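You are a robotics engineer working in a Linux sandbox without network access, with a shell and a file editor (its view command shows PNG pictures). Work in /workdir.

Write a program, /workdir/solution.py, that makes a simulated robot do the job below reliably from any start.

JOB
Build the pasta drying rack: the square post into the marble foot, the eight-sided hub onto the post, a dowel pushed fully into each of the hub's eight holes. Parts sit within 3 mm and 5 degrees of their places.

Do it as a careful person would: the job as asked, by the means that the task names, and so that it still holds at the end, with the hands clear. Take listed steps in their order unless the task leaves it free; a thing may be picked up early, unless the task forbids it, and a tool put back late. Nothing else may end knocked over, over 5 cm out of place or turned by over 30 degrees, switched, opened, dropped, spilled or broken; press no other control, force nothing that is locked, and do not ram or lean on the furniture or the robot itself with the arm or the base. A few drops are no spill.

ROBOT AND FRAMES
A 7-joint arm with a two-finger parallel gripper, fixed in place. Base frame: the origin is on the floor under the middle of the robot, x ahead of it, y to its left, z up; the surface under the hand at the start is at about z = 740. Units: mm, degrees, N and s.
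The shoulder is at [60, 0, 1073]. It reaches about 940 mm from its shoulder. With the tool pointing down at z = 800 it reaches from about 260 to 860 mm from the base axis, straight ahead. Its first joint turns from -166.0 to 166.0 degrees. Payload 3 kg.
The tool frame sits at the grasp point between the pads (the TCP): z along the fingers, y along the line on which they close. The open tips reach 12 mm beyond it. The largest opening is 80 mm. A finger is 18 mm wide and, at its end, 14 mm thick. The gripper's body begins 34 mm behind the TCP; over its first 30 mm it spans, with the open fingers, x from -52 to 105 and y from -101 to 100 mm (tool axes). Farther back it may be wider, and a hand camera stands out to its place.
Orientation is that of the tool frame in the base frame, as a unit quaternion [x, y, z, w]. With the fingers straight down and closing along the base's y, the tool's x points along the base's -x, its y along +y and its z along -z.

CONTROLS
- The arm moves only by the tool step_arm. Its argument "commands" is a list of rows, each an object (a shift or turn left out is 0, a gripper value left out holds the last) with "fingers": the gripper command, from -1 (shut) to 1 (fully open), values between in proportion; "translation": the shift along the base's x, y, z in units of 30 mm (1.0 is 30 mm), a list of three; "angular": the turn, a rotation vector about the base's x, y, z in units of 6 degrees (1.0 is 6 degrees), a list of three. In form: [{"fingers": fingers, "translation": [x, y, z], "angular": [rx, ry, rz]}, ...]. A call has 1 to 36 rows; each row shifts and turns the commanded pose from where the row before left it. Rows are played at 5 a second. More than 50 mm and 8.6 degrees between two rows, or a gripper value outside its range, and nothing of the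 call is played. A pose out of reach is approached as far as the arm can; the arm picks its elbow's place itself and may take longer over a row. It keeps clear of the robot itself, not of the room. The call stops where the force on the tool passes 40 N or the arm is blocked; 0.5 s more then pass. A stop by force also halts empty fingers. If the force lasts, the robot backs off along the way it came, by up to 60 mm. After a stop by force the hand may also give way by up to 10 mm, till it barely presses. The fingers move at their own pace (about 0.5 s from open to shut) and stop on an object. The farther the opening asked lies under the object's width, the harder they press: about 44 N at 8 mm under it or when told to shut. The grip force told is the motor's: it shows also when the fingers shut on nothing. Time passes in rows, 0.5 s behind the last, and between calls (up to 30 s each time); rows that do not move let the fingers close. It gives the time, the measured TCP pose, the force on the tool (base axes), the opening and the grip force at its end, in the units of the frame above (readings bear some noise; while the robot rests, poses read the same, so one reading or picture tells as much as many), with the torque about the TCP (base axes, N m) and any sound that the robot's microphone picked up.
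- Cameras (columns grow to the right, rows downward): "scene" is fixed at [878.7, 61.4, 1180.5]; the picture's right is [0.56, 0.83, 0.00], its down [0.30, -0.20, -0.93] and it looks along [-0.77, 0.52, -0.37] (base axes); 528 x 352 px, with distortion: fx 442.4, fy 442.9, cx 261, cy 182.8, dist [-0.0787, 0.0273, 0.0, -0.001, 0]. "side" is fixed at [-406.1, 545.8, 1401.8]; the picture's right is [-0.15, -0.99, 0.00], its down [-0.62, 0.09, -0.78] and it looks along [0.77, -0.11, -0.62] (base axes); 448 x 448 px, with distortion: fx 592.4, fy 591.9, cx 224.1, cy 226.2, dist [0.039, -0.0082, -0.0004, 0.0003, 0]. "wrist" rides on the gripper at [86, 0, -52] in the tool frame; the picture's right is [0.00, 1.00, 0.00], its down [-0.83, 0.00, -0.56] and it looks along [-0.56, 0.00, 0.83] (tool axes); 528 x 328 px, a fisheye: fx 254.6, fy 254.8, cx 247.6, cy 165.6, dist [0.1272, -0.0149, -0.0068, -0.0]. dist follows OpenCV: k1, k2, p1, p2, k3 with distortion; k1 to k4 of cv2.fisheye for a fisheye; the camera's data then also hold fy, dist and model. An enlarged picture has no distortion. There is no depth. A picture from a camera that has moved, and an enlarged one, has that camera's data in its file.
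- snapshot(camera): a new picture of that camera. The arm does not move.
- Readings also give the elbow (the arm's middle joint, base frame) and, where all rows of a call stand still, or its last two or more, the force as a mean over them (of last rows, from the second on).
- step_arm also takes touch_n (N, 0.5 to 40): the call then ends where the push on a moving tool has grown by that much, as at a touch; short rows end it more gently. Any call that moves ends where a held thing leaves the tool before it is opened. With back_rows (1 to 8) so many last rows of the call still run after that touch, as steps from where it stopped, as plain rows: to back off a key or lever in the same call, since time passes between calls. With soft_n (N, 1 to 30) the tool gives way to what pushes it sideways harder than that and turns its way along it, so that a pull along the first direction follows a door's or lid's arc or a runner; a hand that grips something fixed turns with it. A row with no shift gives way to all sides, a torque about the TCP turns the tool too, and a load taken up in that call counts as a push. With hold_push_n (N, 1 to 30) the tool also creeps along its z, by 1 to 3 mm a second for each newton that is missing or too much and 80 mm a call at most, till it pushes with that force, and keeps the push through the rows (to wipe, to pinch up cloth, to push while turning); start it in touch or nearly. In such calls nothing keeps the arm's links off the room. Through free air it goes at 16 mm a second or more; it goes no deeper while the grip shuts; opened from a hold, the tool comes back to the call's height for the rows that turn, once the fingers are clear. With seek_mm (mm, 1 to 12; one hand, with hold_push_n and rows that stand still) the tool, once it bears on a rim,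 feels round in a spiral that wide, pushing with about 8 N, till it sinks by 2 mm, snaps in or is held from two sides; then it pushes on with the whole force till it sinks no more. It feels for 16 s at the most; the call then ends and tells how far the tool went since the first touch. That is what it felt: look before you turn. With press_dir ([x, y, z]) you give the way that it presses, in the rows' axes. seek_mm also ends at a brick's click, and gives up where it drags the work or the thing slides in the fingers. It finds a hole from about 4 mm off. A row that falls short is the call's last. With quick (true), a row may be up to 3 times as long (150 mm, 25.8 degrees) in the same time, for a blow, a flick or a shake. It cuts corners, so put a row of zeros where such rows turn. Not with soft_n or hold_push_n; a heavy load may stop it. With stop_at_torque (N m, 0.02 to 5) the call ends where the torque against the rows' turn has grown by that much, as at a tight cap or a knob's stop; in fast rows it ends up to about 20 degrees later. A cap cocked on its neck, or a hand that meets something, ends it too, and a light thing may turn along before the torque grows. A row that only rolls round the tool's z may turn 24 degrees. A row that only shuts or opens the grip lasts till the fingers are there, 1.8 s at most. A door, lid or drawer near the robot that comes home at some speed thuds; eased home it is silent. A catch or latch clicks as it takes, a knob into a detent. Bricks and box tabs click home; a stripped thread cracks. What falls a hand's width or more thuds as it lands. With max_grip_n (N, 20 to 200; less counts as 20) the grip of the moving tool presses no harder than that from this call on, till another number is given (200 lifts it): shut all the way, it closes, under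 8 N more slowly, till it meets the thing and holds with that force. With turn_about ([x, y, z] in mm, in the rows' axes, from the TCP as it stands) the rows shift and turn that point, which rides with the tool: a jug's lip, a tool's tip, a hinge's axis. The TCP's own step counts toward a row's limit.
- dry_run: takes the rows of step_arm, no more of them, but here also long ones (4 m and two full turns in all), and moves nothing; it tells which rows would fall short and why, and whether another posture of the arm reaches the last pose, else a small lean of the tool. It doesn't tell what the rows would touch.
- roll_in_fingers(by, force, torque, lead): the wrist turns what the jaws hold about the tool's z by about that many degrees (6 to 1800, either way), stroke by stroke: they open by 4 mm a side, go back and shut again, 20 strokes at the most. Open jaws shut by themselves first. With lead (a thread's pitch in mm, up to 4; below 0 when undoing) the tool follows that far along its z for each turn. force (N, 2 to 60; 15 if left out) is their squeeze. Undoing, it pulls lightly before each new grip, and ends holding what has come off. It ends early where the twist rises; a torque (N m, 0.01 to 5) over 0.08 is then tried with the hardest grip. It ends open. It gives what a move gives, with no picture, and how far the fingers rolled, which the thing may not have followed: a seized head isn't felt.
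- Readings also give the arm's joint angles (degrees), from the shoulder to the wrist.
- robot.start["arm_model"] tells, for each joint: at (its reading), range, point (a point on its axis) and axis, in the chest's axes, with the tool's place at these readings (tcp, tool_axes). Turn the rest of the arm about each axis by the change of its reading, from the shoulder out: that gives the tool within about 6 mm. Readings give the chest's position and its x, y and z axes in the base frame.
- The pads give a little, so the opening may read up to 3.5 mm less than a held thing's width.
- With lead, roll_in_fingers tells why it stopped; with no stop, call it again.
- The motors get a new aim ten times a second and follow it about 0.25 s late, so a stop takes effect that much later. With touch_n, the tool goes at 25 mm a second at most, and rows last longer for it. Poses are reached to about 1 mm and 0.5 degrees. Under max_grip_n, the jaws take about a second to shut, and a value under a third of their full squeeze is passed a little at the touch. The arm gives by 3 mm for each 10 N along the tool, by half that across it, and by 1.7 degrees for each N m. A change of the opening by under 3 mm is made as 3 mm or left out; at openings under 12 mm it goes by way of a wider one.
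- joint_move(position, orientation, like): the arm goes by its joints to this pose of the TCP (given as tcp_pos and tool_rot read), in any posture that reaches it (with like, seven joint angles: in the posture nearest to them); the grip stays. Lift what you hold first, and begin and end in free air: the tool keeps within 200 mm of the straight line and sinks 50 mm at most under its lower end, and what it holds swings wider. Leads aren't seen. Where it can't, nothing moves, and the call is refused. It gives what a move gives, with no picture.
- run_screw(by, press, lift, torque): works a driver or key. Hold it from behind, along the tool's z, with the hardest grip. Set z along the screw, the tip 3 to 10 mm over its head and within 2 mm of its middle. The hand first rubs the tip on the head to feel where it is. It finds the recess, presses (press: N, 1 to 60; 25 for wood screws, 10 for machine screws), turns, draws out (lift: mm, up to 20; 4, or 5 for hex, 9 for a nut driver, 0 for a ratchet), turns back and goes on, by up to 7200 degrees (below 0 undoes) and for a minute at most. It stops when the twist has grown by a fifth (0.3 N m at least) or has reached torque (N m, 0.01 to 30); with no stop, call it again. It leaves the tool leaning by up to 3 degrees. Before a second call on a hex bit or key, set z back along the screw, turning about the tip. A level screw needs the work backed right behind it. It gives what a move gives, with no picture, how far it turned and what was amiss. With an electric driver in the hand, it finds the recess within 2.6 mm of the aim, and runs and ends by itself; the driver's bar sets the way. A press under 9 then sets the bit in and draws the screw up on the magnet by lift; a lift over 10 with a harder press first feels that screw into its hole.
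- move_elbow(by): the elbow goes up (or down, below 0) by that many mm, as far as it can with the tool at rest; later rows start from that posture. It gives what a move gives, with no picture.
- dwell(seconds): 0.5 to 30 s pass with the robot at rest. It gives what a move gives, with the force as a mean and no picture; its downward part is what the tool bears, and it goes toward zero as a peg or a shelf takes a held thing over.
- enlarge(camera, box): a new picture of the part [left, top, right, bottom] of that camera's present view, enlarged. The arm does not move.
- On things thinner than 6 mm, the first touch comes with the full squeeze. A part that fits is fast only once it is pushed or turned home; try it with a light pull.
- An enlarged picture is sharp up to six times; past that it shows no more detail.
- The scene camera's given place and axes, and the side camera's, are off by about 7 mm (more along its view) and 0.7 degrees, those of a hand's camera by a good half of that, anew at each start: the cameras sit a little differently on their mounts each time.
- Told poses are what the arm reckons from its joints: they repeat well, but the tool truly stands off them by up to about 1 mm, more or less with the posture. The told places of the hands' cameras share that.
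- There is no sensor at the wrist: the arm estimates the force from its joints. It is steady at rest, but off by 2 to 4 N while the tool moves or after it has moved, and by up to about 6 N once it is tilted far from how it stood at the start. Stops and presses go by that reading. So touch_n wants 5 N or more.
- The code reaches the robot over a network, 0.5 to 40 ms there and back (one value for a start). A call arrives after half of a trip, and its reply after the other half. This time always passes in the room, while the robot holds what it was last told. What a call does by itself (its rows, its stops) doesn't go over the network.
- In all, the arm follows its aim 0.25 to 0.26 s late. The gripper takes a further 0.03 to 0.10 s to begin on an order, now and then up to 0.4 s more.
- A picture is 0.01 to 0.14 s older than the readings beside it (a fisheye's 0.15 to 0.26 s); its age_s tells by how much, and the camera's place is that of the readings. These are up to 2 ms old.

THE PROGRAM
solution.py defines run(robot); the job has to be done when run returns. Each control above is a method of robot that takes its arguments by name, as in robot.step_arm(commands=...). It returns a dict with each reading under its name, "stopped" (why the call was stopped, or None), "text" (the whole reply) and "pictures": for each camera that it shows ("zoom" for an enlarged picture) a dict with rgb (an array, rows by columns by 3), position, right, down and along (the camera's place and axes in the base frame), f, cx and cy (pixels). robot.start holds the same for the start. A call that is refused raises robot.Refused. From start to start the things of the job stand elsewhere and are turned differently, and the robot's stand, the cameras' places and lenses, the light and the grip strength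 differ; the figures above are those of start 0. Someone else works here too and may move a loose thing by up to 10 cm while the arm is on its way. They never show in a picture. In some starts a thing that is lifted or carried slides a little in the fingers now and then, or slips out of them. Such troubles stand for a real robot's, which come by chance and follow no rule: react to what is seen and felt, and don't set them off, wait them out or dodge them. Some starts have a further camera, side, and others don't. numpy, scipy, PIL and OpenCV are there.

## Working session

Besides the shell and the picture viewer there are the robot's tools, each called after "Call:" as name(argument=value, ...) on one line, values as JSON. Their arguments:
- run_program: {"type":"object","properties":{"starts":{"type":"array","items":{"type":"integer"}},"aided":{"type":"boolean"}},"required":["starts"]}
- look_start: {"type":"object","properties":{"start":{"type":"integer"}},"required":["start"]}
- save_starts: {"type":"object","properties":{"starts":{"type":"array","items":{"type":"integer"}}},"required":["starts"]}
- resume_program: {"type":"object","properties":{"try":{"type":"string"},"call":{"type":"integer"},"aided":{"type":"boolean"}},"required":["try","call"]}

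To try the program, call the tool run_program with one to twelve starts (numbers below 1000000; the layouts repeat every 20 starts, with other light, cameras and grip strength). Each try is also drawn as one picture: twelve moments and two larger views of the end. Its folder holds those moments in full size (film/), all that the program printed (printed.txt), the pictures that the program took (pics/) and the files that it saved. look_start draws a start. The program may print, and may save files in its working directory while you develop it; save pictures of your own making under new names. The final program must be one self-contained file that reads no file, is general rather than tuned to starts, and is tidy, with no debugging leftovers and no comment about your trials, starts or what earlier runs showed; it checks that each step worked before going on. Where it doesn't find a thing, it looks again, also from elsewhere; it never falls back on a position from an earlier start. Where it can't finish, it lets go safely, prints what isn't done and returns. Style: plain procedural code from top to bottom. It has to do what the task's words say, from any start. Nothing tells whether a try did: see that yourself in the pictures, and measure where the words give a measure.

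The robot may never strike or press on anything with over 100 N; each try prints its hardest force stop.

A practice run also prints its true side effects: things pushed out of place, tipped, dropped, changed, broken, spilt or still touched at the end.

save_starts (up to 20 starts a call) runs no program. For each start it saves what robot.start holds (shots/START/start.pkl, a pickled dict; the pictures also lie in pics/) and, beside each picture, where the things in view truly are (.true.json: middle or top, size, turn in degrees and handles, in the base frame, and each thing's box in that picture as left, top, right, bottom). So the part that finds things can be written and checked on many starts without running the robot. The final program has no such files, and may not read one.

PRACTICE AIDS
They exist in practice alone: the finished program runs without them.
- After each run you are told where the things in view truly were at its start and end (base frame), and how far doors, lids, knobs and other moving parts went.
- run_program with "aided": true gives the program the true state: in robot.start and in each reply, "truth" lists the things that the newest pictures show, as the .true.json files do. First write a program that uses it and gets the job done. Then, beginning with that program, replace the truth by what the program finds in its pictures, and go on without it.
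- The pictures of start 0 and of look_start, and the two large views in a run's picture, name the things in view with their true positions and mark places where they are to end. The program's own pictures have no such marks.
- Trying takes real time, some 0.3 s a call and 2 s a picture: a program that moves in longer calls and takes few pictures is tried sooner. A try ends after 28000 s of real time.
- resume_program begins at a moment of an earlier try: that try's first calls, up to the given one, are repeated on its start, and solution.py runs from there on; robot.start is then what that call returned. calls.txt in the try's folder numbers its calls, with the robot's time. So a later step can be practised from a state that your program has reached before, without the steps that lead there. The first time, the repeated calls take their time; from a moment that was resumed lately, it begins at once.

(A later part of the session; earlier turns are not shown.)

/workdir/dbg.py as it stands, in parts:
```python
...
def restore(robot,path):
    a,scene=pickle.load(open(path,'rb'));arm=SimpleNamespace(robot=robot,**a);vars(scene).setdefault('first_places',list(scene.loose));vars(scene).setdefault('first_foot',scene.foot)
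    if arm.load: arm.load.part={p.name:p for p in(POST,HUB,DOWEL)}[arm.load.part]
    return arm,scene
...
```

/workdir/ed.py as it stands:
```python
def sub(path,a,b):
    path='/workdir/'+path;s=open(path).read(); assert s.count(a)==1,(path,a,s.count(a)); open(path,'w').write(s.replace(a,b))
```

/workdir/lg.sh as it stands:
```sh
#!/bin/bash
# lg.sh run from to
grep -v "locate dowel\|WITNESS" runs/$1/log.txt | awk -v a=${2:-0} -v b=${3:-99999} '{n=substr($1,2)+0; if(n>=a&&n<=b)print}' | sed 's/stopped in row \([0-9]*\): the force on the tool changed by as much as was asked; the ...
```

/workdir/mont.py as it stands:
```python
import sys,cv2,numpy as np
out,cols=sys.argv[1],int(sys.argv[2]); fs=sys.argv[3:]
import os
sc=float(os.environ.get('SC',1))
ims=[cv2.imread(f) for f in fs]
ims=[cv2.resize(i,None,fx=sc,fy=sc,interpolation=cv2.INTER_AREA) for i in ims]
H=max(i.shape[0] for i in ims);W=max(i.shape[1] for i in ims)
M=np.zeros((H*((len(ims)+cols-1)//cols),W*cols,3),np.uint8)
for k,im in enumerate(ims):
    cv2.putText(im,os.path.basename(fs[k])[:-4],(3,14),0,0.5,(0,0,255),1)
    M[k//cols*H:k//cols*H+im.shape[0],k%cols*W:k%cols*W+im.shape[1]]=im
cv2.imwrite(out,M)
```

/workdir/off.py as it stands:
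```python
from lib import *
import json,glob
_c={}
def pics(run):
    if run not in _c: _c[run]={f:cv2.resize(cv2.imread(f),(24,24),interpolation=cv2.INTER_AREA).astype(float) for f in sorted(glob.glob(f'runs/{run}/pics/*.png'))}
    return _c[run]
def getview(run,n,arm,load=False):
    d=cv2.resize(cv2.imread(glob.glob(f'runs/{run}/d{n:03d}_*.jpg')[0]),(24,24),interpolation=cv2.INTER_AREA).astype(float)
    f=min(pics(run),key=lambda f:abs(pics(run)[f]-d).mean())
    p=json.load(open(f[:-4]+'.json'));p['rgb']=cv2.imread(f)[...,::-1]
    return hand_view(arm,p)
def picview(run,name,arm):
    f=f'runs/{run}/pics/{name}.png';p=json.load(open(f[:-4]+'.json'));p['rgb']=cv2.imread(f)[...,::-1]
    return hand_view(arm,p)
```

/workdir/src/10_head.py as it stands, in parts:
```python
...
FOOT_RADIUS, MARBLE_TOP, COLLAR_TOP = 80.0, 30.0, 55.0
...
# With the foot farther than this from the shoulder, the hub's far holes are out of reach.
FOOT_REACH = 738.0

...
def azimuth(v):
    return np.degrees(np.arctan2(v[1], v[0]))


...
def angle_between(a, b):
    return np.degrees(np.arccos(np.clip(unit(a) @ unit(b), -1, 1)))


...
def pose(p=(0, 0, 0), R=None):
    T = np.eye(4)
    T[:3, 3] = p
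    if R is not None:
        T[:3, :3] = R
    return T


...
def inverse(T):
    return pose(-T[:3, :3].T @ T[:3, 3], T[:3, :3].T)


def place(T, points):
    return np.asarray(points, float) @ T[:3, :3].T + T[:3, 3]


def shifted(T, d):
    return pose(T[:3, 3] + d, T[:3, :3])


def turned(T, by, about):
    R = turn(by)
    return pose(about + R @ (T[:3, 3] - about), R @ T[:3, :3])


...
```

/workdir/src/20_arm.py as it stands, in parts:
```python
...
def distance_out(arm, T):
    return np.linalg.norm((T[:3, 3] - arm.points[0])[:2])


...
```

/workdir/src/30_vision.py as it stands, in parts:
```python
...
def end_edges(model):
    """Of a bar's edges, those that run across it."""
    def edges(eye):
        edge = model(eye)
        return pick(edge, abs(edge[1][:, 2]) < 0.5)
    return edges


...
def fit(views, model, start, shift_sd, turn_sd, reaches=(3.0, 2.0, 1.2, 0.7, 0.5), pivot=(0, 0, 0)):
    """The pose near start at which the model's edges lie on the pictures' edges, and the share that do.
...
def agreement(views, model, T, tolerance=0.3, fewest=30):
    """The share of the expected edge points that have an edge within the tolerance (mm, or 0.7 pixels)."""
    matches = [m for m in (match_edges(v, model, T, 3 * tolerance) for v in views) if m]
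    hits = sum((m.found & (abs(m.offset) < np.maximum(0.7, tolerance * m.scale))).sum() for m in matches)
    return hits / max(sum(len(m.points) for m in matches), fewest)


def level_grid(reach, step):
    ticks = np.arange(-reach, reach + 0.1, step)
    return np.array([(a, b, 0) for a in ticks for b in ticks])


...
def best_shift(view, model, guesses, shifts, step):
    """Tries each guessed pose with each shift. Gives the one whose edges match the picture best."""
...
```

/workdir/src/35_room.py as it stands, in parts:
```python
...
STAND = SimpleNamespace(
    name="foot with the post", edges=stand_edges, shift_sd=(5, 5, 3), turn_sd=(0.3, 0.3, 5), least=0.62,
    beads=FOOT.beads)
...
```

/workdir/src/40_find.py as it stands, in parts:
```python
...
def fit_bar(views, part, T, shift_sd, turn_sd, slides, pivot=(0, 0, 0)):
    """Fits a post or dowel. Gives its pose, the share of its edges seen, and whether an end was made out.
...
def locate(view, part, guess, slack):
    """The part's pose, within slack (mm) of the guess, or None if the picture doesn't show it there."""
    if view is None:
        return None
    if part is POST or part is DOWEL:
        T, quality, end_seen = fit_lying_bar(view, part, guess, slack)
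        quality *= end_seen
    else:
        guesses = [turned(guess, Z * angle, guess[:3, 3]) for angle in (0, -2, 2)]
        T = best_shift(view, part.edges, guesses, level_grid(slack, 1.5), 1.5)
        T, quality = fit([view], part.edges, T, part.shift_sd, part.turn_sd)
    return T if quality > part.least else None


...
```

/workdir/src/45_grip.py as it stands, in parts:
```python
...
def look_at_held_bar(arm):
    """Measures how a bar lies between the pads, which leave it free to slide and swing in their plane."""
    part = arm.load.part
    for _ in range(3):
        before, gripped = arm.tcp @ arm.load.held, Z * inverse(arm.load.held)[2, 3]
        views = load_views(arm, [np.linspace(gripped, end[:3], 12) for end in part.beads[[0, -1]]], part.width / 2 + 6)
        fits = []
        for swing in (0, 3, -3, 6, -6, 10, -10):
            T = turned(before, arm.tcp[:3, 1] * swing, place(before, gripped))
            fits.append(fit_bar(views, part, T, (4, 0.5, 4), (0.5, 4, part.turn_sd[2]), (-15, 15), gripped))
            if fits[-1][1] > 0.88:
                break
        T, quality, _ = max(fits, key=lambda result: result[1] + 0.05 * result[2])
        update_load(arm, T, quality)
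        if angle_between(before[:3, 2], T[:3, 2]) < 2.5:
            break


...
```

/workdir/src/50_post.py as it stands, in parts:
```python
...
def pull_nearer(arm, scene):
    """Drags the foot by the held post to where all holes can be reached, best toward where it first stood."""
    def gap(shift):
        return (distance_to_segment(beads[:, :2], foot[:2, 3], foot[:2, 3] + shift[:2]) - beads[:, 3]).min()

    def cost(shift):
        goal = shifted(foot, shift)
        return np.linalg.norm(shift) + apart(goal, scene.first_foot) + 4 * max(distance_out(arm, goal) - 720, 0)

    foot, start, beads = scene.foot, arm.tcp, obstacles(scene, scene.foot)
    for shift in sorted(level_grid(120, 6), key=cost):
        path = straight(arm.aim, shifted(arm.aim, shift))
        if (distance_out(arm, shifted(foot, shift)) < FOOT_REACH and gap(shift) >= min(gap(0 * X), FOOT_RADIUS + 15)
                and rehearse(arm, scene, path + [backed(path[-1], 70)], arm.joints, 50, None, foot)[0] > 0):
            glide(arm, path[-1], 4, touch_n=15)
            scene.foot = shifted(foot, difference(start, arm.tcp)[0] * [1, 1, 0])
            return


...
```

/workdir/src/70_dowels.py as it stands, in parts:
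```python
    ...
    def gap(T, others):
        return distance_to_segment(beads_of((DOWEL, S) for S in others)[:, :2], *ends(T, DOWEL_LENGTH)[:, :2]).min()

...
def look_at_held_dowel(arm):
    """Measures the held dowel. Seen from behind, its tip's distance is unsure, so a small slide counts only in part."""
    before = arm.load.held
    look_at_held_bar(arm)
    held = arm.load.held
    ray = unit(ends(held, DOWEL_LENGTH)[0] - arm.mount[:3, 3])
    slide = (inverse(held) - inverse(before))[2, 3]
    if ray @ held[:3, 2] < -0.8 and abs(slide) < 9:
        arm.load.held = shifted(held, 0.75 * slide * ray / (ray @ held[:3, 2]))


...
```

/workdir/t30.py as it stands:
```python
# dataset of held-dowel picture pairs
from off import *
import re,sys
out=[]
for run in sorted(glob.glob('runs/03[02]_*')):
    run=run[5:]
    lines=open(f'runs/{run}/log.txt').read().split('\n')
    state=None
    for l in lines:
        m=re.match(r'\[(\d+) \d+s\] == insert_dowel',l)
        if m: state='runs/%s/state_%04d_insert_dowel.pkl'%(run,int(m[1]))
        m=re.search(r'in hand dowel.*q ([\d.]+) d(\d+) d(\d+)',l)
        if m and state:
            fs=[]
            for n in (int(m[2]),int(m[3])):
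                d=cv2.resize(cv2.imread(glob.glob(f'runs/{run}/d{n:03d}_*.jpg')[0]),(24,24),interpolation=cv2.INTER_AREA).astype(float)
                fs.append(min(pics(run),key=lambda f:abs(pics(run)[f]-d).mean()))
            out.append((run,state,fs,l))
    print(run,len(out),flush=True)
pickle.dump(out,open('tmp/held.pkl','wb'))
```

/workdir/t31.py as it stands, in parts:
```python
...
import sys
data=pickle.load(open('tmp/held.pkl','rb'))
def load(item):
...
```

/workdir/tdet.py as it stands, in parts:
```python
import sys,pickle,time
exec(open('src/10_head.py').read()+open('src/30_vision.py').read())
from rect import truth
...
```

```bash
cd /workdir; cat > tmp/variants.py <<'EOF'
def v1(arm,views,show=False):
    part=arm.load.part
    before, gripped = arm.tcp @ arm.load.held, Z * inverse(arm.load.held)[2, 3]
    fits = []
    for swing in (0, 3, -3, 6, -6, 10, -10):
        T = turned(before, arm.tcp[:3, 1] * swing, place(before, gripped))
        fits.append(fit_bar(views, part, T, (4, 0.5, 4), (0.5, 4, part.turn_sd[2]), (-15, 15), gripped))
    def sc(r): return r[1]+0.1*r[2]-0.01*abs((inverse(before)@r[0])[2,3])
    if show:
        for r in fits:
            h=inverse(arm.tcp)@r[0];print(place(h,-Z*80).round(1),'pitch %.1f'%np.degrees(np.arctan2(h[2,2],h[0,2])),'q %.2f'%r[1],r[2],'end %.2f'%agreement(views[:1],end_edges(part.edges),r[0],0.3,10),'sc %.2f'%sc(r))
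    T, quality, _ = max(fits, key=sc)
    arm.load.held=inverse(arm.tcp)@T
    return quality
EOF
cat > t32.py <<'EOF'
from t31 import *
for key in ['start44/state_0235','start50/state_0199','start52/state_0199','start54/state_0372','start56/state_0193']:
    item=[d for d in data if key in d[1]][0]
    arm,views=load(item);h0=arm.load.held
    print(key,place(h0,-Z*80),item[3][:150])
    for sw in (0,-6,6):
        arm.load.held=turned(h0,Y*sw,place(h0,Z*inverse(h0)[2,3]));print(' sw',sw);v1(arm,views,True)
EOF
python3 t32.py
```

```text
start44/state_0235 [-53.72   0.    13.71] [243 353s]   in hand dowel tip [-51.55   0.3   13.02] change [ 2.18  0.3  -0.69] turn [-0.   -0.56 -0.01] op 10.8 q 1.00 d067 d068
 sw 0
[-51.5   0.3  13. ] pitch -7.3 q 1.00 True end 1.00 sc 1.08
[-51.5   0.3  13. ] pitch -7.3 q 1.00 True end 1.00 sc 1.08
[-62.9   0.3  14.1] pitch -7.1 q 0.97 True end 1.00 sc 0.98
[-51.5   0.3  13. ] pitch -7.3 q 1.00 True end 1.00 sc 1.08
[-62.8   0.3  14.1] pitch -7.1 q 0.97 True end 1.00 sc 0.98
[-51.5   0.3  13. ] pitch -7.3 q 1.00 True end 1.00 sc 1.08
[-62.8   0.3  14.1] pitch -7.1 q 0.97 True end 1.00 sc 0.98
 sw -6
[-62.8   0.3  14.1] pitch -7.1 q 0.97 True end 1.00 sc 0.98
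[-62.9   0.3  14.1] pitch -7.1 q 0.97 True end 1.00 sc 0.98
[-51.5   0.3  13. ] pitch -7.3 q 1.00 True end 1.00 sc 1.08
[-51.5   0.3  13. ] pitch -7.3 q 1.00 True end 1.00 sc 1.08
[-62.8   0.3  14.1] pitch -7.1 q 0.97 True end 1.00 sc 0.98
[-51.5   0.3  13. ] pitch -7.3 q 1.00 True end 1.00 sc 1.08
[-50.8   0.3  12.7] pitch -7.2 q 1.00 True end 1.00 sc 1.07
 sw 6
[-51.6   0.3  13. ] pitch -7.3 q 1.00 True end 1.00 sc 1.08
[-51.5   0.3  13. ] pitch -7.3 q 1.00 True end 1.00 sc 1.08
[-51.5   0.3  13. ] pitch -7.3 q 1.00 True end 1.00 sc 1.08
[-51.6   0.3  13. ] pitch -7.3 q 1.00 True end 1.00 sc 1.08
[-51.5   0.3  13. ] pitch -7.3 q 1.00 True end 1.00 sc 1.08
[-34.   -1.   23.2] pitch -19.4 q 0.59 True end 0.50 sc 0.52
[-62.9   0.3  14.1] pitch -7.1 q 0.97 True end 1.00 sc 0.98
start50/state_0199 [-54.12   0.    14.14] [206 282s]   in hand dowel tip [-52.44   0.54  13.03] change [ 1.68  0.54 -1.11] turn [ 0.   -0.26  0.01] op 10.8 q 0.92 d063 d064
 sw 0
[-52.5   0.5  13. ] pitch -8.0 q 0.92 True end 1.00 sc 1.00
[-52.5   0.5  13. ] pitch -8.0 q 0.92 True end 1.00 sc 1.00
[-63.8   0.5  14. ] pitch -7.7 q 0.90 True end 1.00 sc 0.90
[-52.4   0.5  13. ] pitch -8.0 q 0.92 True end 1.00 sc 1.00
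[-63.8   0.5  14. ] pitch -7.7 q 0.90 True end 1.00 sc 0.90
[-52.8   0.6  13.2] pitch -8.1 q 0.92 True end 1.00 sc 1.01
[-63.8   0.5  13.9] pitch -7.7 q 0.90 True end 1.00 sc 0.90
 sw -6
[-63.8   0.5  14. ] pitch -7.7 q 0.90 True end 1.00 sc 0.90
[-63.9   0.5  14. ] pitch -7.7 q 0.90 True end 1.00 sc 0.90
[-63.8   0.5  13.9] pitch -7.7 q 0.90 True end 1.00 sc 0.90
[-52.5   0.5  13. ] pitch -8.0 q 0.92 True end 1.00 sc 1.01
[-63.8   0.5  13.9] pitch -7.7 q 0.90 True end 1.00 sc 0.90
[-52.4   0.5  13. ] pitch -8.0 q 0.92 True end 1.00 sc 1.01
[-42.8   0.8   3.9] pitch 5.5 q 0.47 True end 0.47 sc 0.46
 sw 6
[-52.4   0.5  13. ] pitch -8.0 q 0.92 True end 1.00 sc 1.01
[-52.4   0.5  13. ] pitch -8.0 q 0.92 True end 1.00 sc 1.01
[-52.4   0.5  13. ] pitch -8.0 q 0.92 True end 1.00 sc 1.00
[-49.6   0.2  23.4] pitch -16.8 q 0.64 True end 0.41 sc 0.72
[-52.4   0.5  13. ] pitch -8.0 q 0.92 True end 1.00 sc 1.00
[-60.7  -0.1  30.6] pitch -19.1 q 0.62 True end 0.41 sc 0.62
[-63.9   0.5  14. ] pitch -7.7 q 0.90 True end 1.00 sc 0.90
start52/state_0199 [-53.68   0.    13.25] [207 293s]   in hand dowel tip [-52.56  -0.41  13.16] change [ 1.11 -0.41 -0.09] turn [ 0.02 -0.01  0.12] op 10.9 q 0.96 d061 d062
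 sw 0
[-52.5  -0.4  13.2] pitch -7.7 q 0.96 True end 1.00 sc 1.04
[-52.5  -0.4  13.1] pitch -7.7 q 0.95 True end 1.00 sc 1.04
[-63.8  -0.4  14. ] pitch -7.3 q 0.93 True end 1.00 sc 0.93
[-52.6  -0.4  13.2] pitch -7.7 q 0.96 True end 1.00 sc 1.04
[-63.8  -0.4  14. ] pitch -7.3 q 0.94 True end 1.00 sc 0.93
[-52.5  -0.4  13.1] pitch -7.7 q 0.96 True end 1.00 sc 1.04
[-63.8  -0.4  14. ] pitch -7.3 q 0.94 True end 1.00 sc 0.93
 sw -6
[-63.8  -0.4  14. ] pitch -7.3 q 0.93 True end 1.00 sc 0.93
[-63.8  -0.4  14. ] pitch -7.3 q 0.93 True end 1.00 sc 0.93
[-63.8  -0.4  14. ] pitch -7.3 q 0.94 True end 1.00 sc 0.93
[-52.5  -0.4  13.1] pitch -7.7 q 0.95 True end 1.00 sc 1.04
[-63.8  -0.4  14. ] pitch -7.3 q 0.94 True end 1.00 sc 0.93
[-52.5  -0.4  13.1] pitch -7.7 q 0.95 True end 1.00 sc 1.04
[-63.8  -0.4  14. ] pitch -7.3 q 0.94 True end 1.00 sc 0.93
 sw 6
[-52.5  -0.4  13.1] pitch -7.7 q 0.95 True end 1.00 sc 1.04
[-52.5  -0.4  13.1] pitch -7.7 q 0.95 True end 1.00 sc 1.04
[-52.5  -0.4  13.1] pitch -7.7 q 0.96 True end 1.00 sc 1.05
[-52.6  -0.4  13.2] pitch -7.7 q 0.96 True end 1.00 sc 1.05
[-52.5  -0.4  13.2] pitch -7.7 q 0.96 True end 1.00 sc 1.05
[-52.6  -0.4  13.2] pitch -7.7 q 0.96 True end 1.00 sc 1.05
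[-63.9  -0.4  14. ] pitch -7.3 q 0.93 True end 1.00 sc 0.93
start54/state_0372 [-53.43   0.    13.08] [380 527s]   in hand dowel tip [-53.15  -0.67   9.57] change [ 0.27 -0.67 -3.51] turn [ 0.01 -3.78  0.07] op 10.9 q 0.95 d115 d116
 sw 0
[-53.1  -0.7   9.6] pitch -4.1 q 0.94 True end 1.00 sc 1.03
[-53.1  -0.7   9.6] pitch -4.1 q 0.94 True end 1.00 sc 1.03
[-53.2  -0.7   9.6] pitch -4.1 q 0.94 True end 1.00 sc 1.03
[-53.1  -0.7   9.6] pitch -4.1 q 0.94 True end 1.00 sc 1.03
[-53.2  -0.7   9.6] pitch -4.1 q 0.94 True end 1.00 sc 1.03
[-68.4  -2.   16.1] pitch -6.2 q 0.86 True end 0.65 sc 0.81
[-52.6  -0.6   9.3] pitch -4.0 q 0.98 True end 1.00 sc 1.07
 sw -6
[-53.2  -0.7   9.6] pitch -4.1 q 0.94 True end 1.00 sc 1.03
[-53.1  -0.7   9.6] pitch -4.1 q 0.94 True end 1.00 sc 1.03
[-53.2  -0.7   9.6] pitch -4.1 q 0.94 True end 1.00 sc 1.03
[-53.1  -0.7   9.6] pitch -4.1 q 0.94 True end 1.00 sc 1.03
[-51.7  -0.6   9. ] pitch -3.8 q 0.98 True end 1.00 sc 1.06
[-53.1  -0.7   9.6] pitch -4.1 q 0.94 True end 1.00 sc 1.03
[-50.9  -0.5   8.6] pitch -3.7 q 0.98 True end 1.00 sc 1.05
 sw 6
[-53.1  -0.7   9.6] pitch -4.1 q 0.94 True end 1.00 sc 1.03
[-65.7  -1.8  15. ] pitch -5.8 q 0.92 True end 0.59 sc 0.89
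[-53.2  -0.7   9.6] pitch -4.1 q 0.94 True end 1.00 sc 1.03
[-52.   -1.9  17.6] pitch -8.0 q 0.73 False end 0.06 sc 0.73
[-53.2  -0.7   9.6] pitch -4.1 q 0.94 True end 1.00 sc 1.04
[-50.3  -0.6  32.6] pitch -25.5 q 0.63 True end 0.60 sc 0.71
[-53.2  -0.7   9.6] pitch -4.1 q 0.94 True end 1.00 sc 1.04
start56/state_0193 [-52.47   0.    14.13] [201 286s]   in hand dowel tip [-51.61   0.81  12.96] change [ 0.86  0.81 -1.17] turn [-0.01 -0.35 -0.07] op 10.9 q 0.98 d045 d046
 sw 0
[-51.6   0.8  13. ] pitch -7.4 q 0.98 True end 1.00 sc 1.07
[-51.6   0.8  13. ] pitch -7.4 q 0.98 True end 1.00 sc 1.07
[-51.6   0.8  13. ] pitch -7.4 q 0.98 True end 1.00 sc 1.07
[-51.6   0.8  13. ] pitch -7.4 q 0.98 True end 1.00 sc 1.07
[-51.6   0.8  13. ] pitch -7.4 q 0.98 True end 1.00 sc 1.07
[-51.6   0.8  13. ] pitch -7.4 q 0.98 True end 1.00 sc 1.07
[-59.5   0.8  13.7] pitch -7.3 q 0.97 True end 1.00 sc 1.00
 sw -6
[-51.6   0.8  12.9] pitch -7.4 q 0.98 True end 1.00 sc 1.07
[-51.6   0.8  13. ] pitch -7.4 q 0.98 True end 1.00 sc 1.07
[-59.5   0.8  13.7] pitch -7.3 q 0.97 True end 1.00 sc 1.00
[-51.6   0.8  13. ] pitch -7.4 q 0.98 True end 1.00 sc 1.07
[-51.6   0.8  13. ] pitch -7.4 q 0.98 True end 1.00 sc 1.07
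[-51.6   0.8  13. ] pitch -7.4 q 0.98 True end 1.00 sc 1.07
[-45.5   1.2   7.3] pitch -3.6 q 0.82 True end 0.53 sc 0.85
 sw 6
[-51.6   0.8  13. ] pitch -7.4 q 0.98 True end 1.00 sc 1.07
[-51.6   0.8  13. ] pitch -7.4 q 0.98 True end 1.00 sc 1.07
[-51.6   0.8  13. ] pitch -7.4 q 0.98 True end 1.00 sc 1.07
[-51.6   0.8  13. ] pitch -7.4 q 0.98 True end 1.00 sc 1.07
[-51.6   0.8  13. ] pitch -7.4 q 0.98 True end 1.00 sc 1.07
[-35.   -0.2  23.8] pitch -18.4 q 0.73 True end 0.41 sc 0.69
[-59.6   0.8  13.7] pitch -7.3 q 0.97 True end 1.00 sc 1.00
```

```bash
cd /workdir; cat > tmp/variants.py <<'EOF'
def v2(arm,views):
    part=arm.load.part
    for _ in range(3):
        before, gripped = arm.tcp @ arm.load.held, Z * inverse(arm.load.held)[2, 3]
        swings = [turned(before, arm.tcp[:3, 1] * angle, place(before, gripped)) for angle in (0, 3, -3, 6, -6, 10, -10)]
        fits = [fit_bar(views, part, T, (4, 0.5, 4), (0.5, 4, part.turn_sd[2]), (-15, 15), gripped) for T in swings]
        T, quality, _ = max(fits, key=lambda r: r[1] + 0.15 * r[2] - 0.007 * abs((inverse(before) @ r[0])[2, 3]))
        arm.load.held=inverse(arm.tcp)@T
        if angle_between(before[:3, 2], T[:3, 2]) < 2.5:
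            break
    return quality
EOF
(python3 t31.py v2 3 0 > tmp/a0.txt &  python3 t31.py v2 3 1 > tmp/a1.txt; wait); cat tmp/a0.txt tmp/a1.txt
```

```text
v2 032_start54 _0452 [[-2.9, -0.5, 2.4, 1.0], [-1.0, -0.6, 2.4, 0.9], [-1.0, -0.6, 2.5, 0.9], [-6.4, -0.3, 2.2, 0.9]]
v2 along sd 1.21 max 6.5; y sd 0.58; spread along 0.68 y 0.04 perp 0.05; q 0.97; t 0.94
v2 along sd 1.14 max 4.0; y sd 0.57; spread along 0.45 y 0.02 perp 0.05; q 0.97; t 0.94
```

```bash
cd /workdir; sed -e 's/insert_dowel/stand_post/g; s/in hand dowel/in hand post/; s#tmp/held.pkl#tmp/heldp.pkl#; s/03\[02\]_/0[23][0248]_/' t30.py > t30p.py; python3 t30p.py | tail -1; cat > t33.py <<'EOF'
from t31 import *
data=pickle.load(open('tmp/heldp.pkl','rb'))
g=np.random.default_rng(2)
for item in data[int(sys.argv[1])::2][-16:]:
    try: arm,views=load(item)
    except Exception as e: print('skip',item[0],e);continue
    h0=arm.load.held;tip0=place(h0,Z*120)
    perts=[(0,0,0)]+[(g.uniform(-7,7),g.uniform(-2,2),g.uniform(-13,13)) for _ in range(3)]
    out=[]
    for f in (old,v2):
        tips=[]
        for sw,dz,sl in perts:
            arm.load.held=shifted(turned(h0,Y*sw,place(h0,Z*inverse(h0)[2,3])),Z*dz)@pose(Z*sl)
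            q=f(arm,views);tips.append(np.r_[place(arm.load.held,Z*120)-tip0,q])
        tips=np.array(tips);out.append('%s first %s spread %s'%(f.__name__,tips[0].round(1),np.ptp(tips[:,:3],axis=0).round(1)))
    print(item[0],*out,flush=True)
EOF
(python3 t33.py 0 > tmp/a0.txt &  python3 t33.py 1 > tmp/a1.txt; wait); cat tmp/a0.txt tmp/a1.txt
```

```text
032_start59 22
024_start24 old first [ 0.1 -0.   0.1  0.9] spread [0.1 0.  0. ] v2 first [ 0.1 -0.   0.1  0.9] spread [0.1 0.  0. ]
024_start29 old first [-12.1  -0.2   4.6   0.9] spread [6.4 0.4 2.5] v2 first [-0.4 -0.1 -0.1  0.8] spread [4.4 0.1 1.5]
028_start33 old first [ 0.1 -1.7  4.6  1. ] spread [5.  0.1 0.2] v2 first [ 0.1 -1.7  4.6  1. ] spread [5.  0.1 0.2]
028_start35 old first [ 0.  -0.2  0.5  0.8] spread [0.8 0.  0.1] v2 first [ 0.  -0.2  0.5  0.8] spread [0.8 0.  0.1]
030_start41 old first [-0.6 -0.1  3.2  1. ] spread [8.8 0.  0.2] v2 first [-0.5 -0.1  3.2  1. ] spread [8.8 0.  0.2]
030_start47 old first [ 0.2 -0.  -0.2  0.8] spread [2.2 0.  0.1] v2 first [ 0.2 -0.  -0.2  0.8] spread [2.2 0.  0.1]
030_start49 old first [-1.1  0.2  0.3  0.9] spread [9.  0.  0.1] v2 first [-1.   0.2  0.3  0.9] spread [9.  0.  0.2]
032_start54 old first [ 0.  -0.1  0.5  0.9] spread [7.  0.1 0.2] v2 first [ 0.  -0.2  0.5  0.9] spread [7.  0.1 0.2]
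032_start55 old first [-0.4 -0.3 -2.2  0.9] spread [0. 0. 0.] v2 first [-0.4 -0.3 -2.2  0.9] spread [0. 0. 0.]
032_start56 old first [-1.6 -0.7  1.   0.9] spread [14.2  0.1  0.1] v2 first [-1.6 -0.7  1.   0.9] spread [14.1  0.1  0.1]
032_start56 old first [-1.2  0.9  2.9  0.9] spread [8.5 0.1 0.1] v2 first [-1.2  0.9  2.9  0.9] spread [8.4 0.1 0.1]
024_start27 old first [0.1 0.  0.8 0.9] spread [0.  0.  0.3] v2 first [0.1 0.  0.7 0.9] spread [0.  0.  0.4]
028_start33 old first [-1.4 -1.8  6.   0.9] spread [10.7  0.1  0.4] v2 first [-0.8 -1.8  6.   0.9] spread [10.5  0.1  0.4]
028_start33 old first [-0.7  0.2  5.3  0.9] spread [4.7 0.  0.2] v2 first [0.1 0.2 5.4 1. ] spread [5.1 0.  0.2]
030_start40 old first [ 0.   0.  -0.1  0.9] spread [0. 0. 0.] v2 first [-0.   0.  -0.1  0.9] spread [0. 0. 0.]
030_start44 old first [-0.1  0.1 -0.   0.9] spread [0. 0. 0.] v2 first [-0.1  0.  -0.   0.9] spread [0. 0. 0.]
030_start48 old first [-0.  -0.  -0.   0.9] spread [7.5 0.1 0.2] v2 first [-0.  -0.  -0.   0.9] spread [7.5 0.1 0.2]
032_start49 old first [-0.7 -0.   0.5  0.9] spread [8.7 0.  0.1] v2 first [-0.7 -0.   0.5  0.9] spread [8.6 0.  0.1]
032_start55 old first [ 0.1 -0.3  0.2  0.9] spread [0.1 0.1 0. ] v2 first [ 0.  -0.3  0.2  0.9] spread [0.1 0.1 0. ]
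032_start56 old first [-2.   0.1 -0.1  1. ] spread [13.9  0.   0.1] v2 first [-2.   0.1 -0.1  1. ] spread [13.8  0.   0.1]
032_start56 old first [-1.6 -0.3  1.2  1. ] spread [14.2  0.1  0.1] v2 first [-1.6 -0.3  1.2  1. ] spread [14.3  0.1  0. ]
032_start59 old first [-0.1 -0.2  0.3  0.9] spread [2.4 0.  0.1] v2 first [-0.  -0.2  0.3  0.9] spread [2.4 0.  0. ]
```

```bash
cd /workdir; cat > tmp/e.py <<'EOF'
from ed import sub
sub('src/45_grip.py','''    """Measures how a bar lies between the pads, which leave it free to slide and swing in their plane."""
    part = arm.load.part
''','''    """Measures how a bar lies between the pads, which leave it free to slide and swing in their plane."""
    def merit(result):
        T, quality, end_seen = result
        return quality + 0.15 * end_seen - 0.007 * abs((inverse(before) @ T)[2, 3])

    part = arm.load.part
''')
sub('src/45_grip.py','''        fits = []
        for swing in (0, 3, -3, 6, -6, 10, -10):
            T = turned(before, arm.tcp[:3, 1] * swing, place(before, gripped))
            fits.append(fit_bar(views, part, T, (4, 0.5, 4), (0.5, 4, part.turn_sd[2]), (-15, 15), gripped))
            if fits[-1][1] > 0.88:
                break
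        T, quality, _ = max(fits, key=lambda result: result[1] + 0.05 * result[2])
''','''        swings = [turned(before, arm.tcp[:3, 1] * by, place(before, gripped)) for by in (0, 3, -3, 6, -6, 10, -10)]
        fits = [fit_bar(views, part, T, (4, 0.5, 4), (0.5, 4, part.turn_sd[2]), (-15, 15), gripped) for T in swings]
        T, quality, _ = max(fits, key=merit)
''')
sub('src/70_dowels.py','''Seen from behind, its tip's distance is unsure, so a small slide counts only in part."""''','''Seen from behind, its tip's distance is unsure, so a slide counts only in part."""''')
sub('src/70_dowels.py','''    if ray @ held[:3, 2] < -0.8 and abs(slide) < 9:''','''    if ray @ held[:3, 2] < -0.8:''')
sub('src/10_head.py','FOOT_REACH = 738.0','FOOT_REACH = 744.0')
sub('src/50_post.py','''        if (distance_out(arm, shifted(foot, shift)) < FOOT_REACH and gap(shift) >= min(gap(0 * X), FOOT_RADIUS + 15)
                and rehearse''','''        if (distance_out(arm, shifted(foot, shift)) < FOOT_REACH - 4 and gap(shift) >= min(gap(0 * X), FOOT_RADIUS + 15)
                and rehearse''')
EOF
PYTHONPATH=$PYTHONPATH:. python3 tmp/e.py; W=200 ./lg.sh 032_start59 40 330 | grep -v "jump\|plan grip" | grep "foot\|TROUBLE\|==\|post top" | head -50
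```

```text
[46 49s] == pick_post cpu 4
[64 89s] == stand_post cpu 6
[70 98s]   locate foot [411.9 609.5 738.7] z[-0.003, 0.001, 1.0] x41.8 moved [-0.   0.6 -0.8] q 0.94 d028 
[91 127s]   locate foot with the post [411.5 608.4 739.5] z[-0.004, 0.002, 1.0] x41.6 moved [-0.4 -1.1  0.9] q 0.89 d031 
[91 127s] == pick_hub cpu 6
[105 151s] !! TROUBLE the fingers didn't get hold of the hub ['run', 'run', 'build', 'pick_hub', 'grasp'] q 0.88 d033
[105 151s] == survey cpu 6
[111 162s]   locate foot with the post None  q 0.28 d034 
[112 162s]   locate foot with the post None  q 0.40 d035 
[113 162s]   locate foot with the post None  q 0.00 d036 
[116 165s]   locate foot with the post [409.2 608.7 735.2] z[-0.004, 0.002, 1.0] x46.9 moved [-0.4 -1.3 -0.4] q 0.75 d037 
[132 168s] == pick_hub cpu 9
[145 192s] == mount_hub cpu 10
[153 203s] !! TROUBLE the post isn't where it was ['build', 'mount_hub', 'look_at_post_top'] q 0.57 d054 d055
[153 203s] == survey cpu 10
[160 213s]   locate foot with the post None  q 0.29 d056 
[161 213s]   locate foot with the post None  q 0.27 d057 
[164 216s]   locate foot with the post [408.9 609.3 734.4] z[-0.003, 0.001, 1.0] x46.7 moved [-0.9 -0.7 -1.4] q 0.80 d058 
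[164 216s] == mount_hub cpu 11
[171 228s] !! TROUBLE the post isn't where it was ['build', 'mount_hub', 'look_at_post_top'] q 0.48 d059 d060
[171 228s] == survey cpu 11
[178 238s]   locate foot with the post None  q 0.39 d061 
[179 238s]   locate foot with the post None  q 0.09 d062 
[180 238s]   locate foot with the post None  q 0.23 d063 
[183 241s]   locate foot with the post [409.2 608.7 735.4] z[-0.003, 0.001, 1.0] x46.5 moved [-1.3 -0.7 -2.3] q 0.77 d064 
[183 241s] == mount_hub cpu 12
[190 252s] !! TROUBLE the post isn't where it was ['build', 'mount_hub', 'look_at_post_top'] q 0.60 d065 d066
[190 252s] == let_go cpu 12
[200 272s] == survey cpu 12
[204 280s]   locate foot with the post None  q 0.33 d067 
[205 280s]   locate foot with the post None  q 0.42 d068 
[208 282s]   locate foot with the post [409.2 608.9 735.1] z[-0.003, 0.001, 1.0] x47.2 moved [-0.5 -1.2 -0.7] q 0.68 d069 
[224 285s] == pick_hub cpu 15
[237 310s] == mount_hub cpu 15
[239 313s] !! TROUBLE the hub slipped out of the fingers ['look_at_post_top', 'travel', 'rise', 'move', 'glide', 'note'] q 0.69 d086
[239 313s] == survey cpu 16
[244 321s]   locate foot with the post None  q 0.42 d087 
[247 324s]   locate foot with the post [411.5 608.4 738.8] z[-0.001, -0.001, 1.0] x42.1 moved [ 0.9 -1.3  2. ] q 0.83 d088 
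[263 327s] == pick_hub cpu 18
[276 352s] == mount_hub cpu 19
[284 362s]   post top [412.08 608.97 986.54] [411.9 608.9 866.5] z[-0.002, -0.001, -1.0] x40.7 q 0.98 d105 d106 
[299 387s] == pick_dowel cpu 19
[315 418s] == insert_dowel 2 cpu 20
```

```bash
cd /workdir; SC=0.8 python3 mont.py tmp/m.jpg 3 runs/032_start59/d0{37,58,88,54,55,31}_*.jpg
```

```text
(no output)
```

View /workdir/tmp/m.jpg

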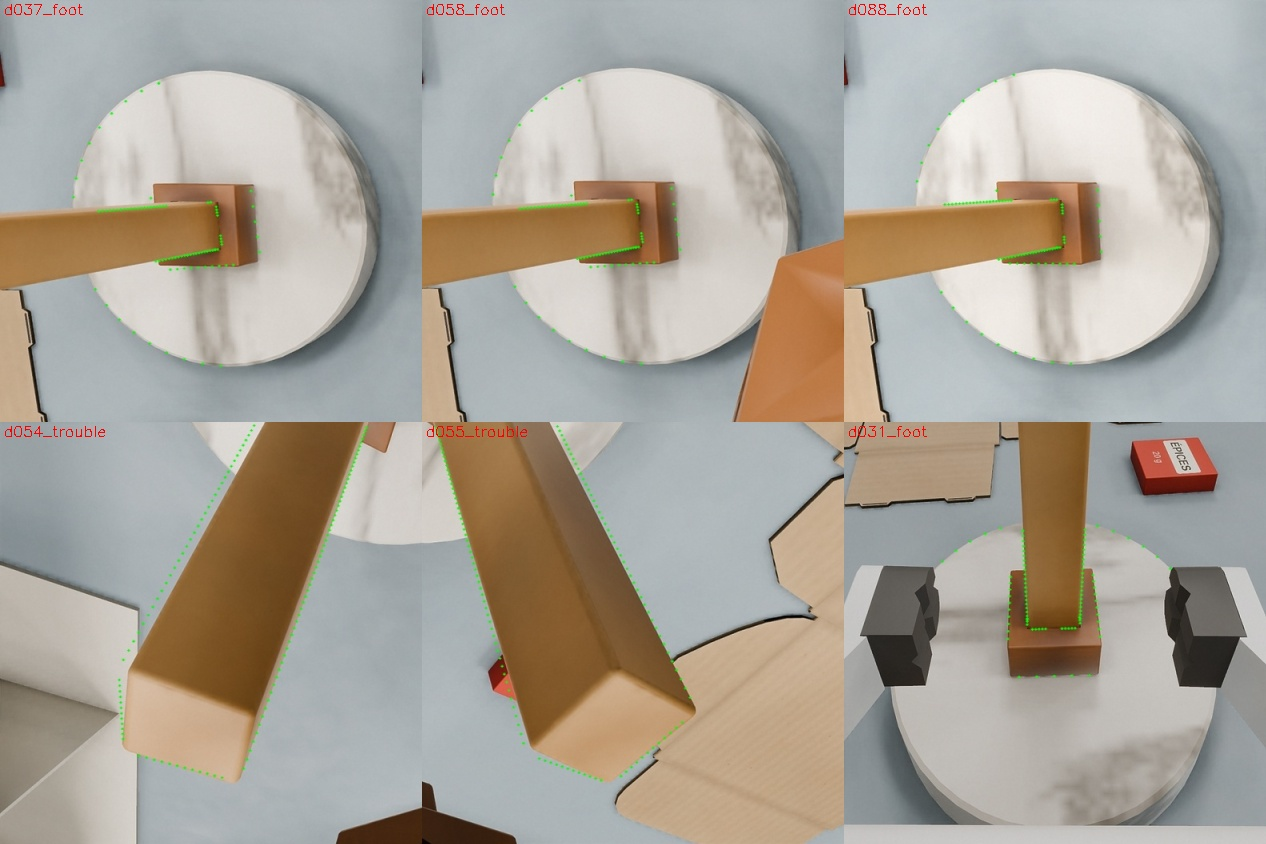

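```bash
cd /workdir; cat > tmp/e.py <<'EOF'
from ed import sub
sub('src/40_find.py','''        guesses = [turned(guess, Z * angle, guess[:3, 3]) for angle in (0, -2, 2)]
        T = best_shift(view, part.edges, guesses, level_grid(slack, 1.5), 1.5)
        T, quality = fit([view], part.edges, T, part.shift_sd, part.turn_sd)
''','''        starts = [best_shift(view, part.edges, [turned(guess, Z * angle, guess[:3, 3])], level_grid(slack, 1.5), 1.5)
                  for angle in (0, -3, 3, -6, 6)]
        T, quality = max((fit([view], part.edges, T, part.shift_sd, part.turn_sd) for T in starts),
                         key=lambda result: result[1])
''')
EOF
python3 - <<'EOF'
import subprocess
EOF
cat > t34.py <<'EOF'
from off import *
run='032_start59'
arm,scene=restore(None,f'runs/{run}/state_0105_survey.pkl')
g=np.random.default_rng(0)
for n in (37,58,64,69,88):
    view=getview(run,n,arm);out=[];t=time.time()
    for k in range(8):
        guess=shifted(turned(scene.foot,Z*g.uniform(-6,6),scene.foot[:3,3]),g.normal(0,2,3)*(k>0))
        T=locate(view,STAND,guess,9)
        out.append('None' if T is None else '%.1f/%.1f/%.2f'%(azimuth(T[:3,0]),T[2,3],agreement([view],stand_edges,T)))
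    print(n,*out,'t %.2f'%((time.time()-t)/8))
EOF
python3 t34.py; PYTHONPATH=$PYTHONPATH:. python3 tmp/e.py; python3 t34.py
```

```text
37 42.3/740.8/0.91 42.3/741.2/0.91 42.3/740.9/0.91 None 42.3/741.2/0.90 42.2/741.1/0.92 None 42.2/740.8/0.91 t 0.04
58 42.2/740.3/0.93 42.3/741.0/0.92 42.3/740.9/0.91 42.3/741.2/0.91 42.1/739.8/0.93 42.3/740.7/0.91 42.1/740.0/0.93 42.2/740.1/0.91 t 0.04
64 42.2/740.9/0.90 42.3/741.4/0.89 42.1/740.0/0.90 42.4/741.8/0.88 42.1/740.3/0.92 42.4/741.6/0.89 42.4/741.7/0.88 42.4/741.5/0.89 t 0.04
69 42.3/740.7/0.88 None 42.4/741.0/0.90 42.3/740.8/0.90 None 42.4/741.2/0.91 47.3/735.8/0.70 42.4/740.9/0.91 t 0.04
88 42.4/740.5/0.87 42.4/740.9/0.89 42.4/741.0/0.87 42.4/740.7/0.89 42.4/740.6/0.87 42.4/740.6/0.87 46.9/735.3/0.62 41.5/736.8/0.80 t 0.04
37 42.3/740.9/0.92 42.3/741.3/0.92 42.3/741.0/0.92 42.2/740.5/0.89 42.3/741.2/0.90 42.3/741.1/0.91 42.2/740.3/0.91 42.2/740.8/0.90 t 0.18
58 42.2/740.4/0.93 42.3/741.0/0.92 42.2/740.7/0.93 42.3/741.2/0.92 42.1/739.8/0.94 42.3/740.4/0.92 42.1/739.9/0.94 42.1/740.0/0.94 t 0.18
64 42.2/740.8/0.91 42.2/741.2/0.91 42.1/740.0/0.90 42.4/741.8/0.89 42.1/740.3/0.92 42.4/741.6/0.90 42.4/741.7/0.89 42.4/741.5/0.90 t 0.18
69 42.3/740.6/0.89 42.2/739.8/0.89 42.3/741.0/0.91 42.3/740.8/0.90 42.2/740.2/0.91 42.4/741.2/0.91 42.1/739.1/0.89 42.3/740.9/0.91 t 0.19
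88 42.3/740.5/0.90 42.4/740.9/0.90 42.4/741.0/0.90 42.3/740.6/0.90 42.3/740.5/0.89 42.4/740.6/0.89 42.3/739.5/0.88 42.0/737.4/0.83 t 0.18
```

```bash
cd /workdir; W=190 ./lg.sh 032_start58 60 230 | grep -v "jump\|plan grip\|STOPPED" | head -70;  SC=0.8 python3 mont.py tmp/m.jpg 3 runs/032_start58/d0{27,28,35,36}_*.jpg
```

```text
[65 95s]   locate foot [355.3 680.1 737. ] z[-0.0, -0.001, 1.0] x40.2 moved [ 1.1  1.7 -2.9] q 0.92 d024 
[69 100s]   in hand post tip [-120.24   -1.52   10.3 ] change [-0.    0.04  0.06] turn [ 0.    0.01 -0.02] op 23.7 q -0.95 d025 d026 roll 12 [354.6 680.4 936.6] z[-0.001, 0.001, -1.0] x-50.2
[75 108s]   pressed 8.9 3 [354.9 680.8 913.9] z[-0.0, 0.007, -1.0] x-51.5 [-2.1  1.1  7.3]
[76 109s]   pressed 8.9 3 [355.4 680.5 913.9] z[-0.002, 0.006, -1.0] x-52.8 [-2.9  0.7 10.4]
[77 110s]   pressed 8.9 3 [355.  679.7 914. ] z[0.004, -0.0, -1.0] x-51.4 [-3.7  2.1  6.9]
[78 111s]   pressed 8.9 3 [355.9 679.3 913.8] z[-0.002, -0.001, -1.0] x-50.3 [-2.9 -0.2  6.5]
[79 112s]   pressed 8.9 3 [355.4 679.4 913.8] z[0.003, 0.0, -1.0] x-48.1 [-2.4 -1.3  7.8]
[80 113s]   pressed 8.9 3 [355.6 680.  914. ] z[0.0, -0.006, -1.0] x-46.8 [-2.6 -2.7  6.7]
[81 114s]   pressed 8.9 3 [355.6 680.  913.9] z[-0.0, -0.001, -1.0] x-45.3 [-2.8 -2.9  9.2]
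[82 116s]   pressed 8.9 3 [355.4 680.  913.9] z[0.001, 0.003, -1.0] x-44.0 [-1.9 -2.2  8.5]
[83 117s]   pressed 8.9 3 [355.2 679.8 913.9] z[0.001, 0.003, -1.0] x-42.3 [-0.3 -0.8  6.8]
[84 118s]   pressed 8.9 3 [355.2 679.9 913.8] z[0.002, 0.001, -1.0] x-41.0 [-1.5 -2.9  7.8]
[85 119s]   pressed 8.9 3 [356.2 680.  913.8] z[-0.005, 0.002, -1.0] x-39.3 [-1.6 -2.2  8.8]
[86 120s]   pressed 8.9 3 [355.  679.8 914. ] z[0.004, 0.001, -1.0] x-37.5 [-0.8 -2.9  7.4]
[87 121s]   pressed 8.9 3 [355.8 679.8 913.7] z[-0.002, 0.001, -1.0] x-36.6 [-1.3 -2.5  6.6]
[90 123s]   in hand post tip [-120.22   -1.77    8.97] change [ 0.01 -0.25 -1.33] turn [-0.   -0.62  0.11] op 23.7 q -0.91 d027 d028 roll 12 [354.2 680.  924.3] z[0.005, -0.007, -1.0] x-36.6
[96 132s]   pressed 6.8 3 [353.9 682.1 913.6] z[0.0, 0.007, -1.0] x-51.2 [-1.2  1.9  4. ]
[97 133s]   pressed 6.8 3 [353.5 681.5 913.6] z[0.002, 0.001, -1.0] x-53.2 [-2.6  2.3  3.9]
[98 134s]   pressed 6.8 3 [353.9 681.9 913.7] z[0.002, -0.006, -1.0] x-51.1 [-1.3  0.1  6.6]
[99 135s]   pressed 6.8 3 [353.5 681.1 913.7] z[0.004, 0.001, -1.0] x-49.7 [-3.2 -2.   6.5]
[100 136s]   pressed 6.8 3 [354.2 681.9 913.5] z[-0.003, -0.004, -1.0] x-48.5 [-2.1 -2.2  4.5]
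[101 137s]   pressed 6.8 3 [353.6 681.7 913.4] z[0.0, 0.003, -1.0] x-47.2 [-1.9 -3.5  5.8]
[102 138s]   pressed 6.8 3 [354.  681.7 913.4] z[0.001, -0.0, -1.0] x-45.2 [-1.8 -2.3  4.7]
[103 140s]   pressed 6.8 3 [354.1 681.9 913.6] z[0.001, -0.0, -1.0] x-43.6 [-2.4 -3.5  6.6]
[104 141s]   pressed 6.8 3 [353.7 681.9 913.6] z[0.003, 0.002, -1.0] x-42.4 [-0.6 -3.6  5.6]
[105 142s]   pressed 6.8 3 [353.8 681.6 913.6] z[-0.001, 0.007, -1.0] x-40.9 [ 0.  -1.1  7.5]
[106 143s]   pressed 6.8 3 [352.8 681.3 913.6] z[0.005, 0.006, -1.0] x-39.4 [ 0.5 -0.4  6.4]
[107 144s]   pressed 6.8 3 [353.5 681.6 913.3] z[-0.0, 0.004, -1.0] x-37.9 [ 0.8 -1.8  8. ]
[108 145s]   pressed 6.8 3 [352.9 681.8 913.4] z[-0.002, -0.006, -1.0] x-36.0 [ 0.  -2.2  6.7]
[111 147s]   in hand post tip [-120.17   -0.79    6.88] change [ 0.05  0.98 -2.09] turn [ 0.02 -0.97 -0.46] op 23.7 q -0.94 d029 d030 roll 12 [351.3 681.7 925. ] z[0.005, -0.014, -1.0] x-36.
[117 156s]   pressed 7.5 3 [356.5 681.4 913.8] z[-0.001, 0.011, -1.0] x-51.4 [-1.8 -1.   6.2]
[118 157s]   pressed 7.5 3 [356.5 681.6 913.7] z[-0.0, 0.008, -1.0] x-52.7 [-3.   0.5  7.2]
[119 158s]   pressed 7.5 3 [357.6 681.8 913.5] z[0.0, -0.004, -1.0] x-51.5 [-3.5 -0.2  7. ]
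[120 159s]   pressed 7.5 3 [357.6 681.2 913.5] z[0.002, -0.001, -1.0] x-50.0 [-2.6 -1.3  6.4]
[121 160s]   pressed 7.5 3 [357.7 681.  913.5] z[0.001, -0.003, -1.0] x-48.4 [-2.2 -3.   9. ]
[122 161s]   pressed 7.5 3 [357.1 681.  913.5] z[0.004, -0.004, -1.0] x-47.0 [-1.7 -3.1  6.6]
[123 162s]   pressed 7.5 3 [356.8 681.5 913.6] z[-0.001, 0.005, -1.0] x-45.1 [-2.3 -2.7  8.2]
[124 164s]   pressed 7.5 3 [357.4 681.9 913.5] z[-0.004, 0.003, -1.0] x-44.0 [-2.9 -1.2  6.8]
[125 165s]   pressed 7.5 3 [357.  681.7 913.4] z[0.003, 0.004, -1.0] x-42.3 [-1.  -2.9  7.4]
[126 166s]   pressed 7.5 3 [357.5 682.  913.6] z[0.002, 0.002, -1.0] x-40.7 [-2.8 -2.7  5.6]
[127 167s]   pressed 7.5 3 [357.  682.5 913.7] z[-0.0, 0.003, -1.0] x-39.5 [-2.7 -2.3  6.8]
[128 168s]   pressed 7.5 3 [356.7 681.9 913.6] z[0.003, 0.007, -1.0] x-37.9 [-2.3  0.2  6.8]
[129 169s]   pressed 7.5 3 [357.2 682.3 913.6] z[-0.001, 0.001, -1.0] x-36.6 [0.2 0.2 4.7]
[132 171s]   in hand post tip [-120.09   -1.05    4.84] change [ 0.08 -0.26 -2.04] turn [-0.01 -0.97  0.13] op 23.7 q -0.90 d031 d032 roll 12 [355.6 682.1 924.7] z[0.01, -0.022, -1.0] x-36.0
[138 187s]   pressed 14.8 20 [352.7 678.8 864.3] z[-0.001, 0.001, -1.0] x-49.8 [-5.62 -3.96 13.38]
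[140 189s]   seat True left 1.4 F [-4.79 -0.04  1.76]
[140 189s]   pull from [355.3 680.1 737. ] z[-0.0, -0.001, 1.0] x40.2 r 741
[141 198s]   PULLED to [239.  703.8 737. ] z[-0.0, -0.001, 1.0] x40.2 r 726 F [ 4.41 -0.46  1.57]
[144 202s]   locate foot with the post [242.  699.9 739.2] z[-0.0, 0.002, 1.0] x40.1 moved [ 3.  -3.9  2.2] q 0.76 d033 
[144 202s] == pick_hub cpu 8
[151 216s]   locate hub [278.4 509.8 739.8] z[-0.0, 0.003, 1.0] x25.8 moved [0.6 0.3 1.1] q 0.86 d034 
[156 224s]   grasped hub miss [ 0.65  0.35 -0.44] [-0.13  0.1   0.26] op 26.0 F [-0.48  0.01  1.78] q [ 66.  26.   1. 136.  -2.  -0.   2.]
[158 227s]   in hand hub tip [20.5   1.8  68.85] change [-1.22  1.89  3.82] turn [-2.22  0.92 -1.37] op 26.0 q 0.46 d035
[158 227s] !! TROUBLE the hub can't be made out in the hand ['run', 'build', 'pick_hub', 'look_at_held_hub', 'update_load'] q 0.46 d036
[158 227s] == survey cpu 8
[165 238s]   locate foot with the post None  q 0.32 d037 
[168 241s]   locate foot with the post [241.8 699.7 739.5] z[0.001, 0.002, 1.0] x40.6 moved [ 1.  -2.   1.6] q 0.76 d038 
[168 241s] == mount_hub cpu 10
[175 253s]   post top [241.92 699.51 986.38] [241.9 699.7 866.4] z[-0.0, 0.002, -1.0] x39.7 q 0.94 d039 d040 
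[177 255s]   in hand hub tip [20.34 -1.74 65.12] change [-1.37 -1.66  0.09] turn [ 0.66 -0.62 -0.21] op 26.0 q 0.77 d041
[183 269s]   pressed 14.4 20 [243.  700.6 958. ] z[-0.005, -0.007, 1.0] x39.8 [-1.48  0.5  12.72]
[186 273s]   seat True left -0.3 F [-0.91 -0.48  2.33]
[189 277s]   locate hub [241.5 700.  957.4] z[-0.002, 0.003, 1.0] x40.0 moved [-0.6  0.2 -0.7] q 0.89 d042 
[189 277s] == pick_dowel cpu 10
[197 294s]   close_in [529.3 580.9 758.2] z[-0.797, 0.604, -0.001] x143.1 moved [0.2 1.1 0.4] q 0.95 d043 d044 
[202 302s]   grasped dowel miss [-0.41 -0.23  0.76] [-0.14 -0.04  0.03] op 10.8 F [-1.43 -0.42  2.11] q [50. 58.  2. 76.  9. 43. 82.]
[205 309s] == insert_dowel 2 cpu 11
[209 316s]   locate hub [241.7 700.  957.4] z[-0.005, 0.0, 1.0] x40.0 moved [0.3 0.  0. ] q 0.94 d045 
[213 322s]   in hand dowel tip [53.87 -0.93 15.34] change [ 0.67 -0.93  1.17] turn [-0.02 -0.65  0.15] op 10.8 q 1.00 d046 d047
[228 344s]   PUSH hole 2 dir 55 len 56 pitch -171 roll -12 from [1.7 0.4 2.7] f0 2.0 1:0.5 3:-0.3 7:1.0 10:1.1 12:0.9 15:0.9 19:2.7 22:1.7 24:3.4 25:5.3 28:5.6 -> True q [ 81.  41.   3.  68.
```

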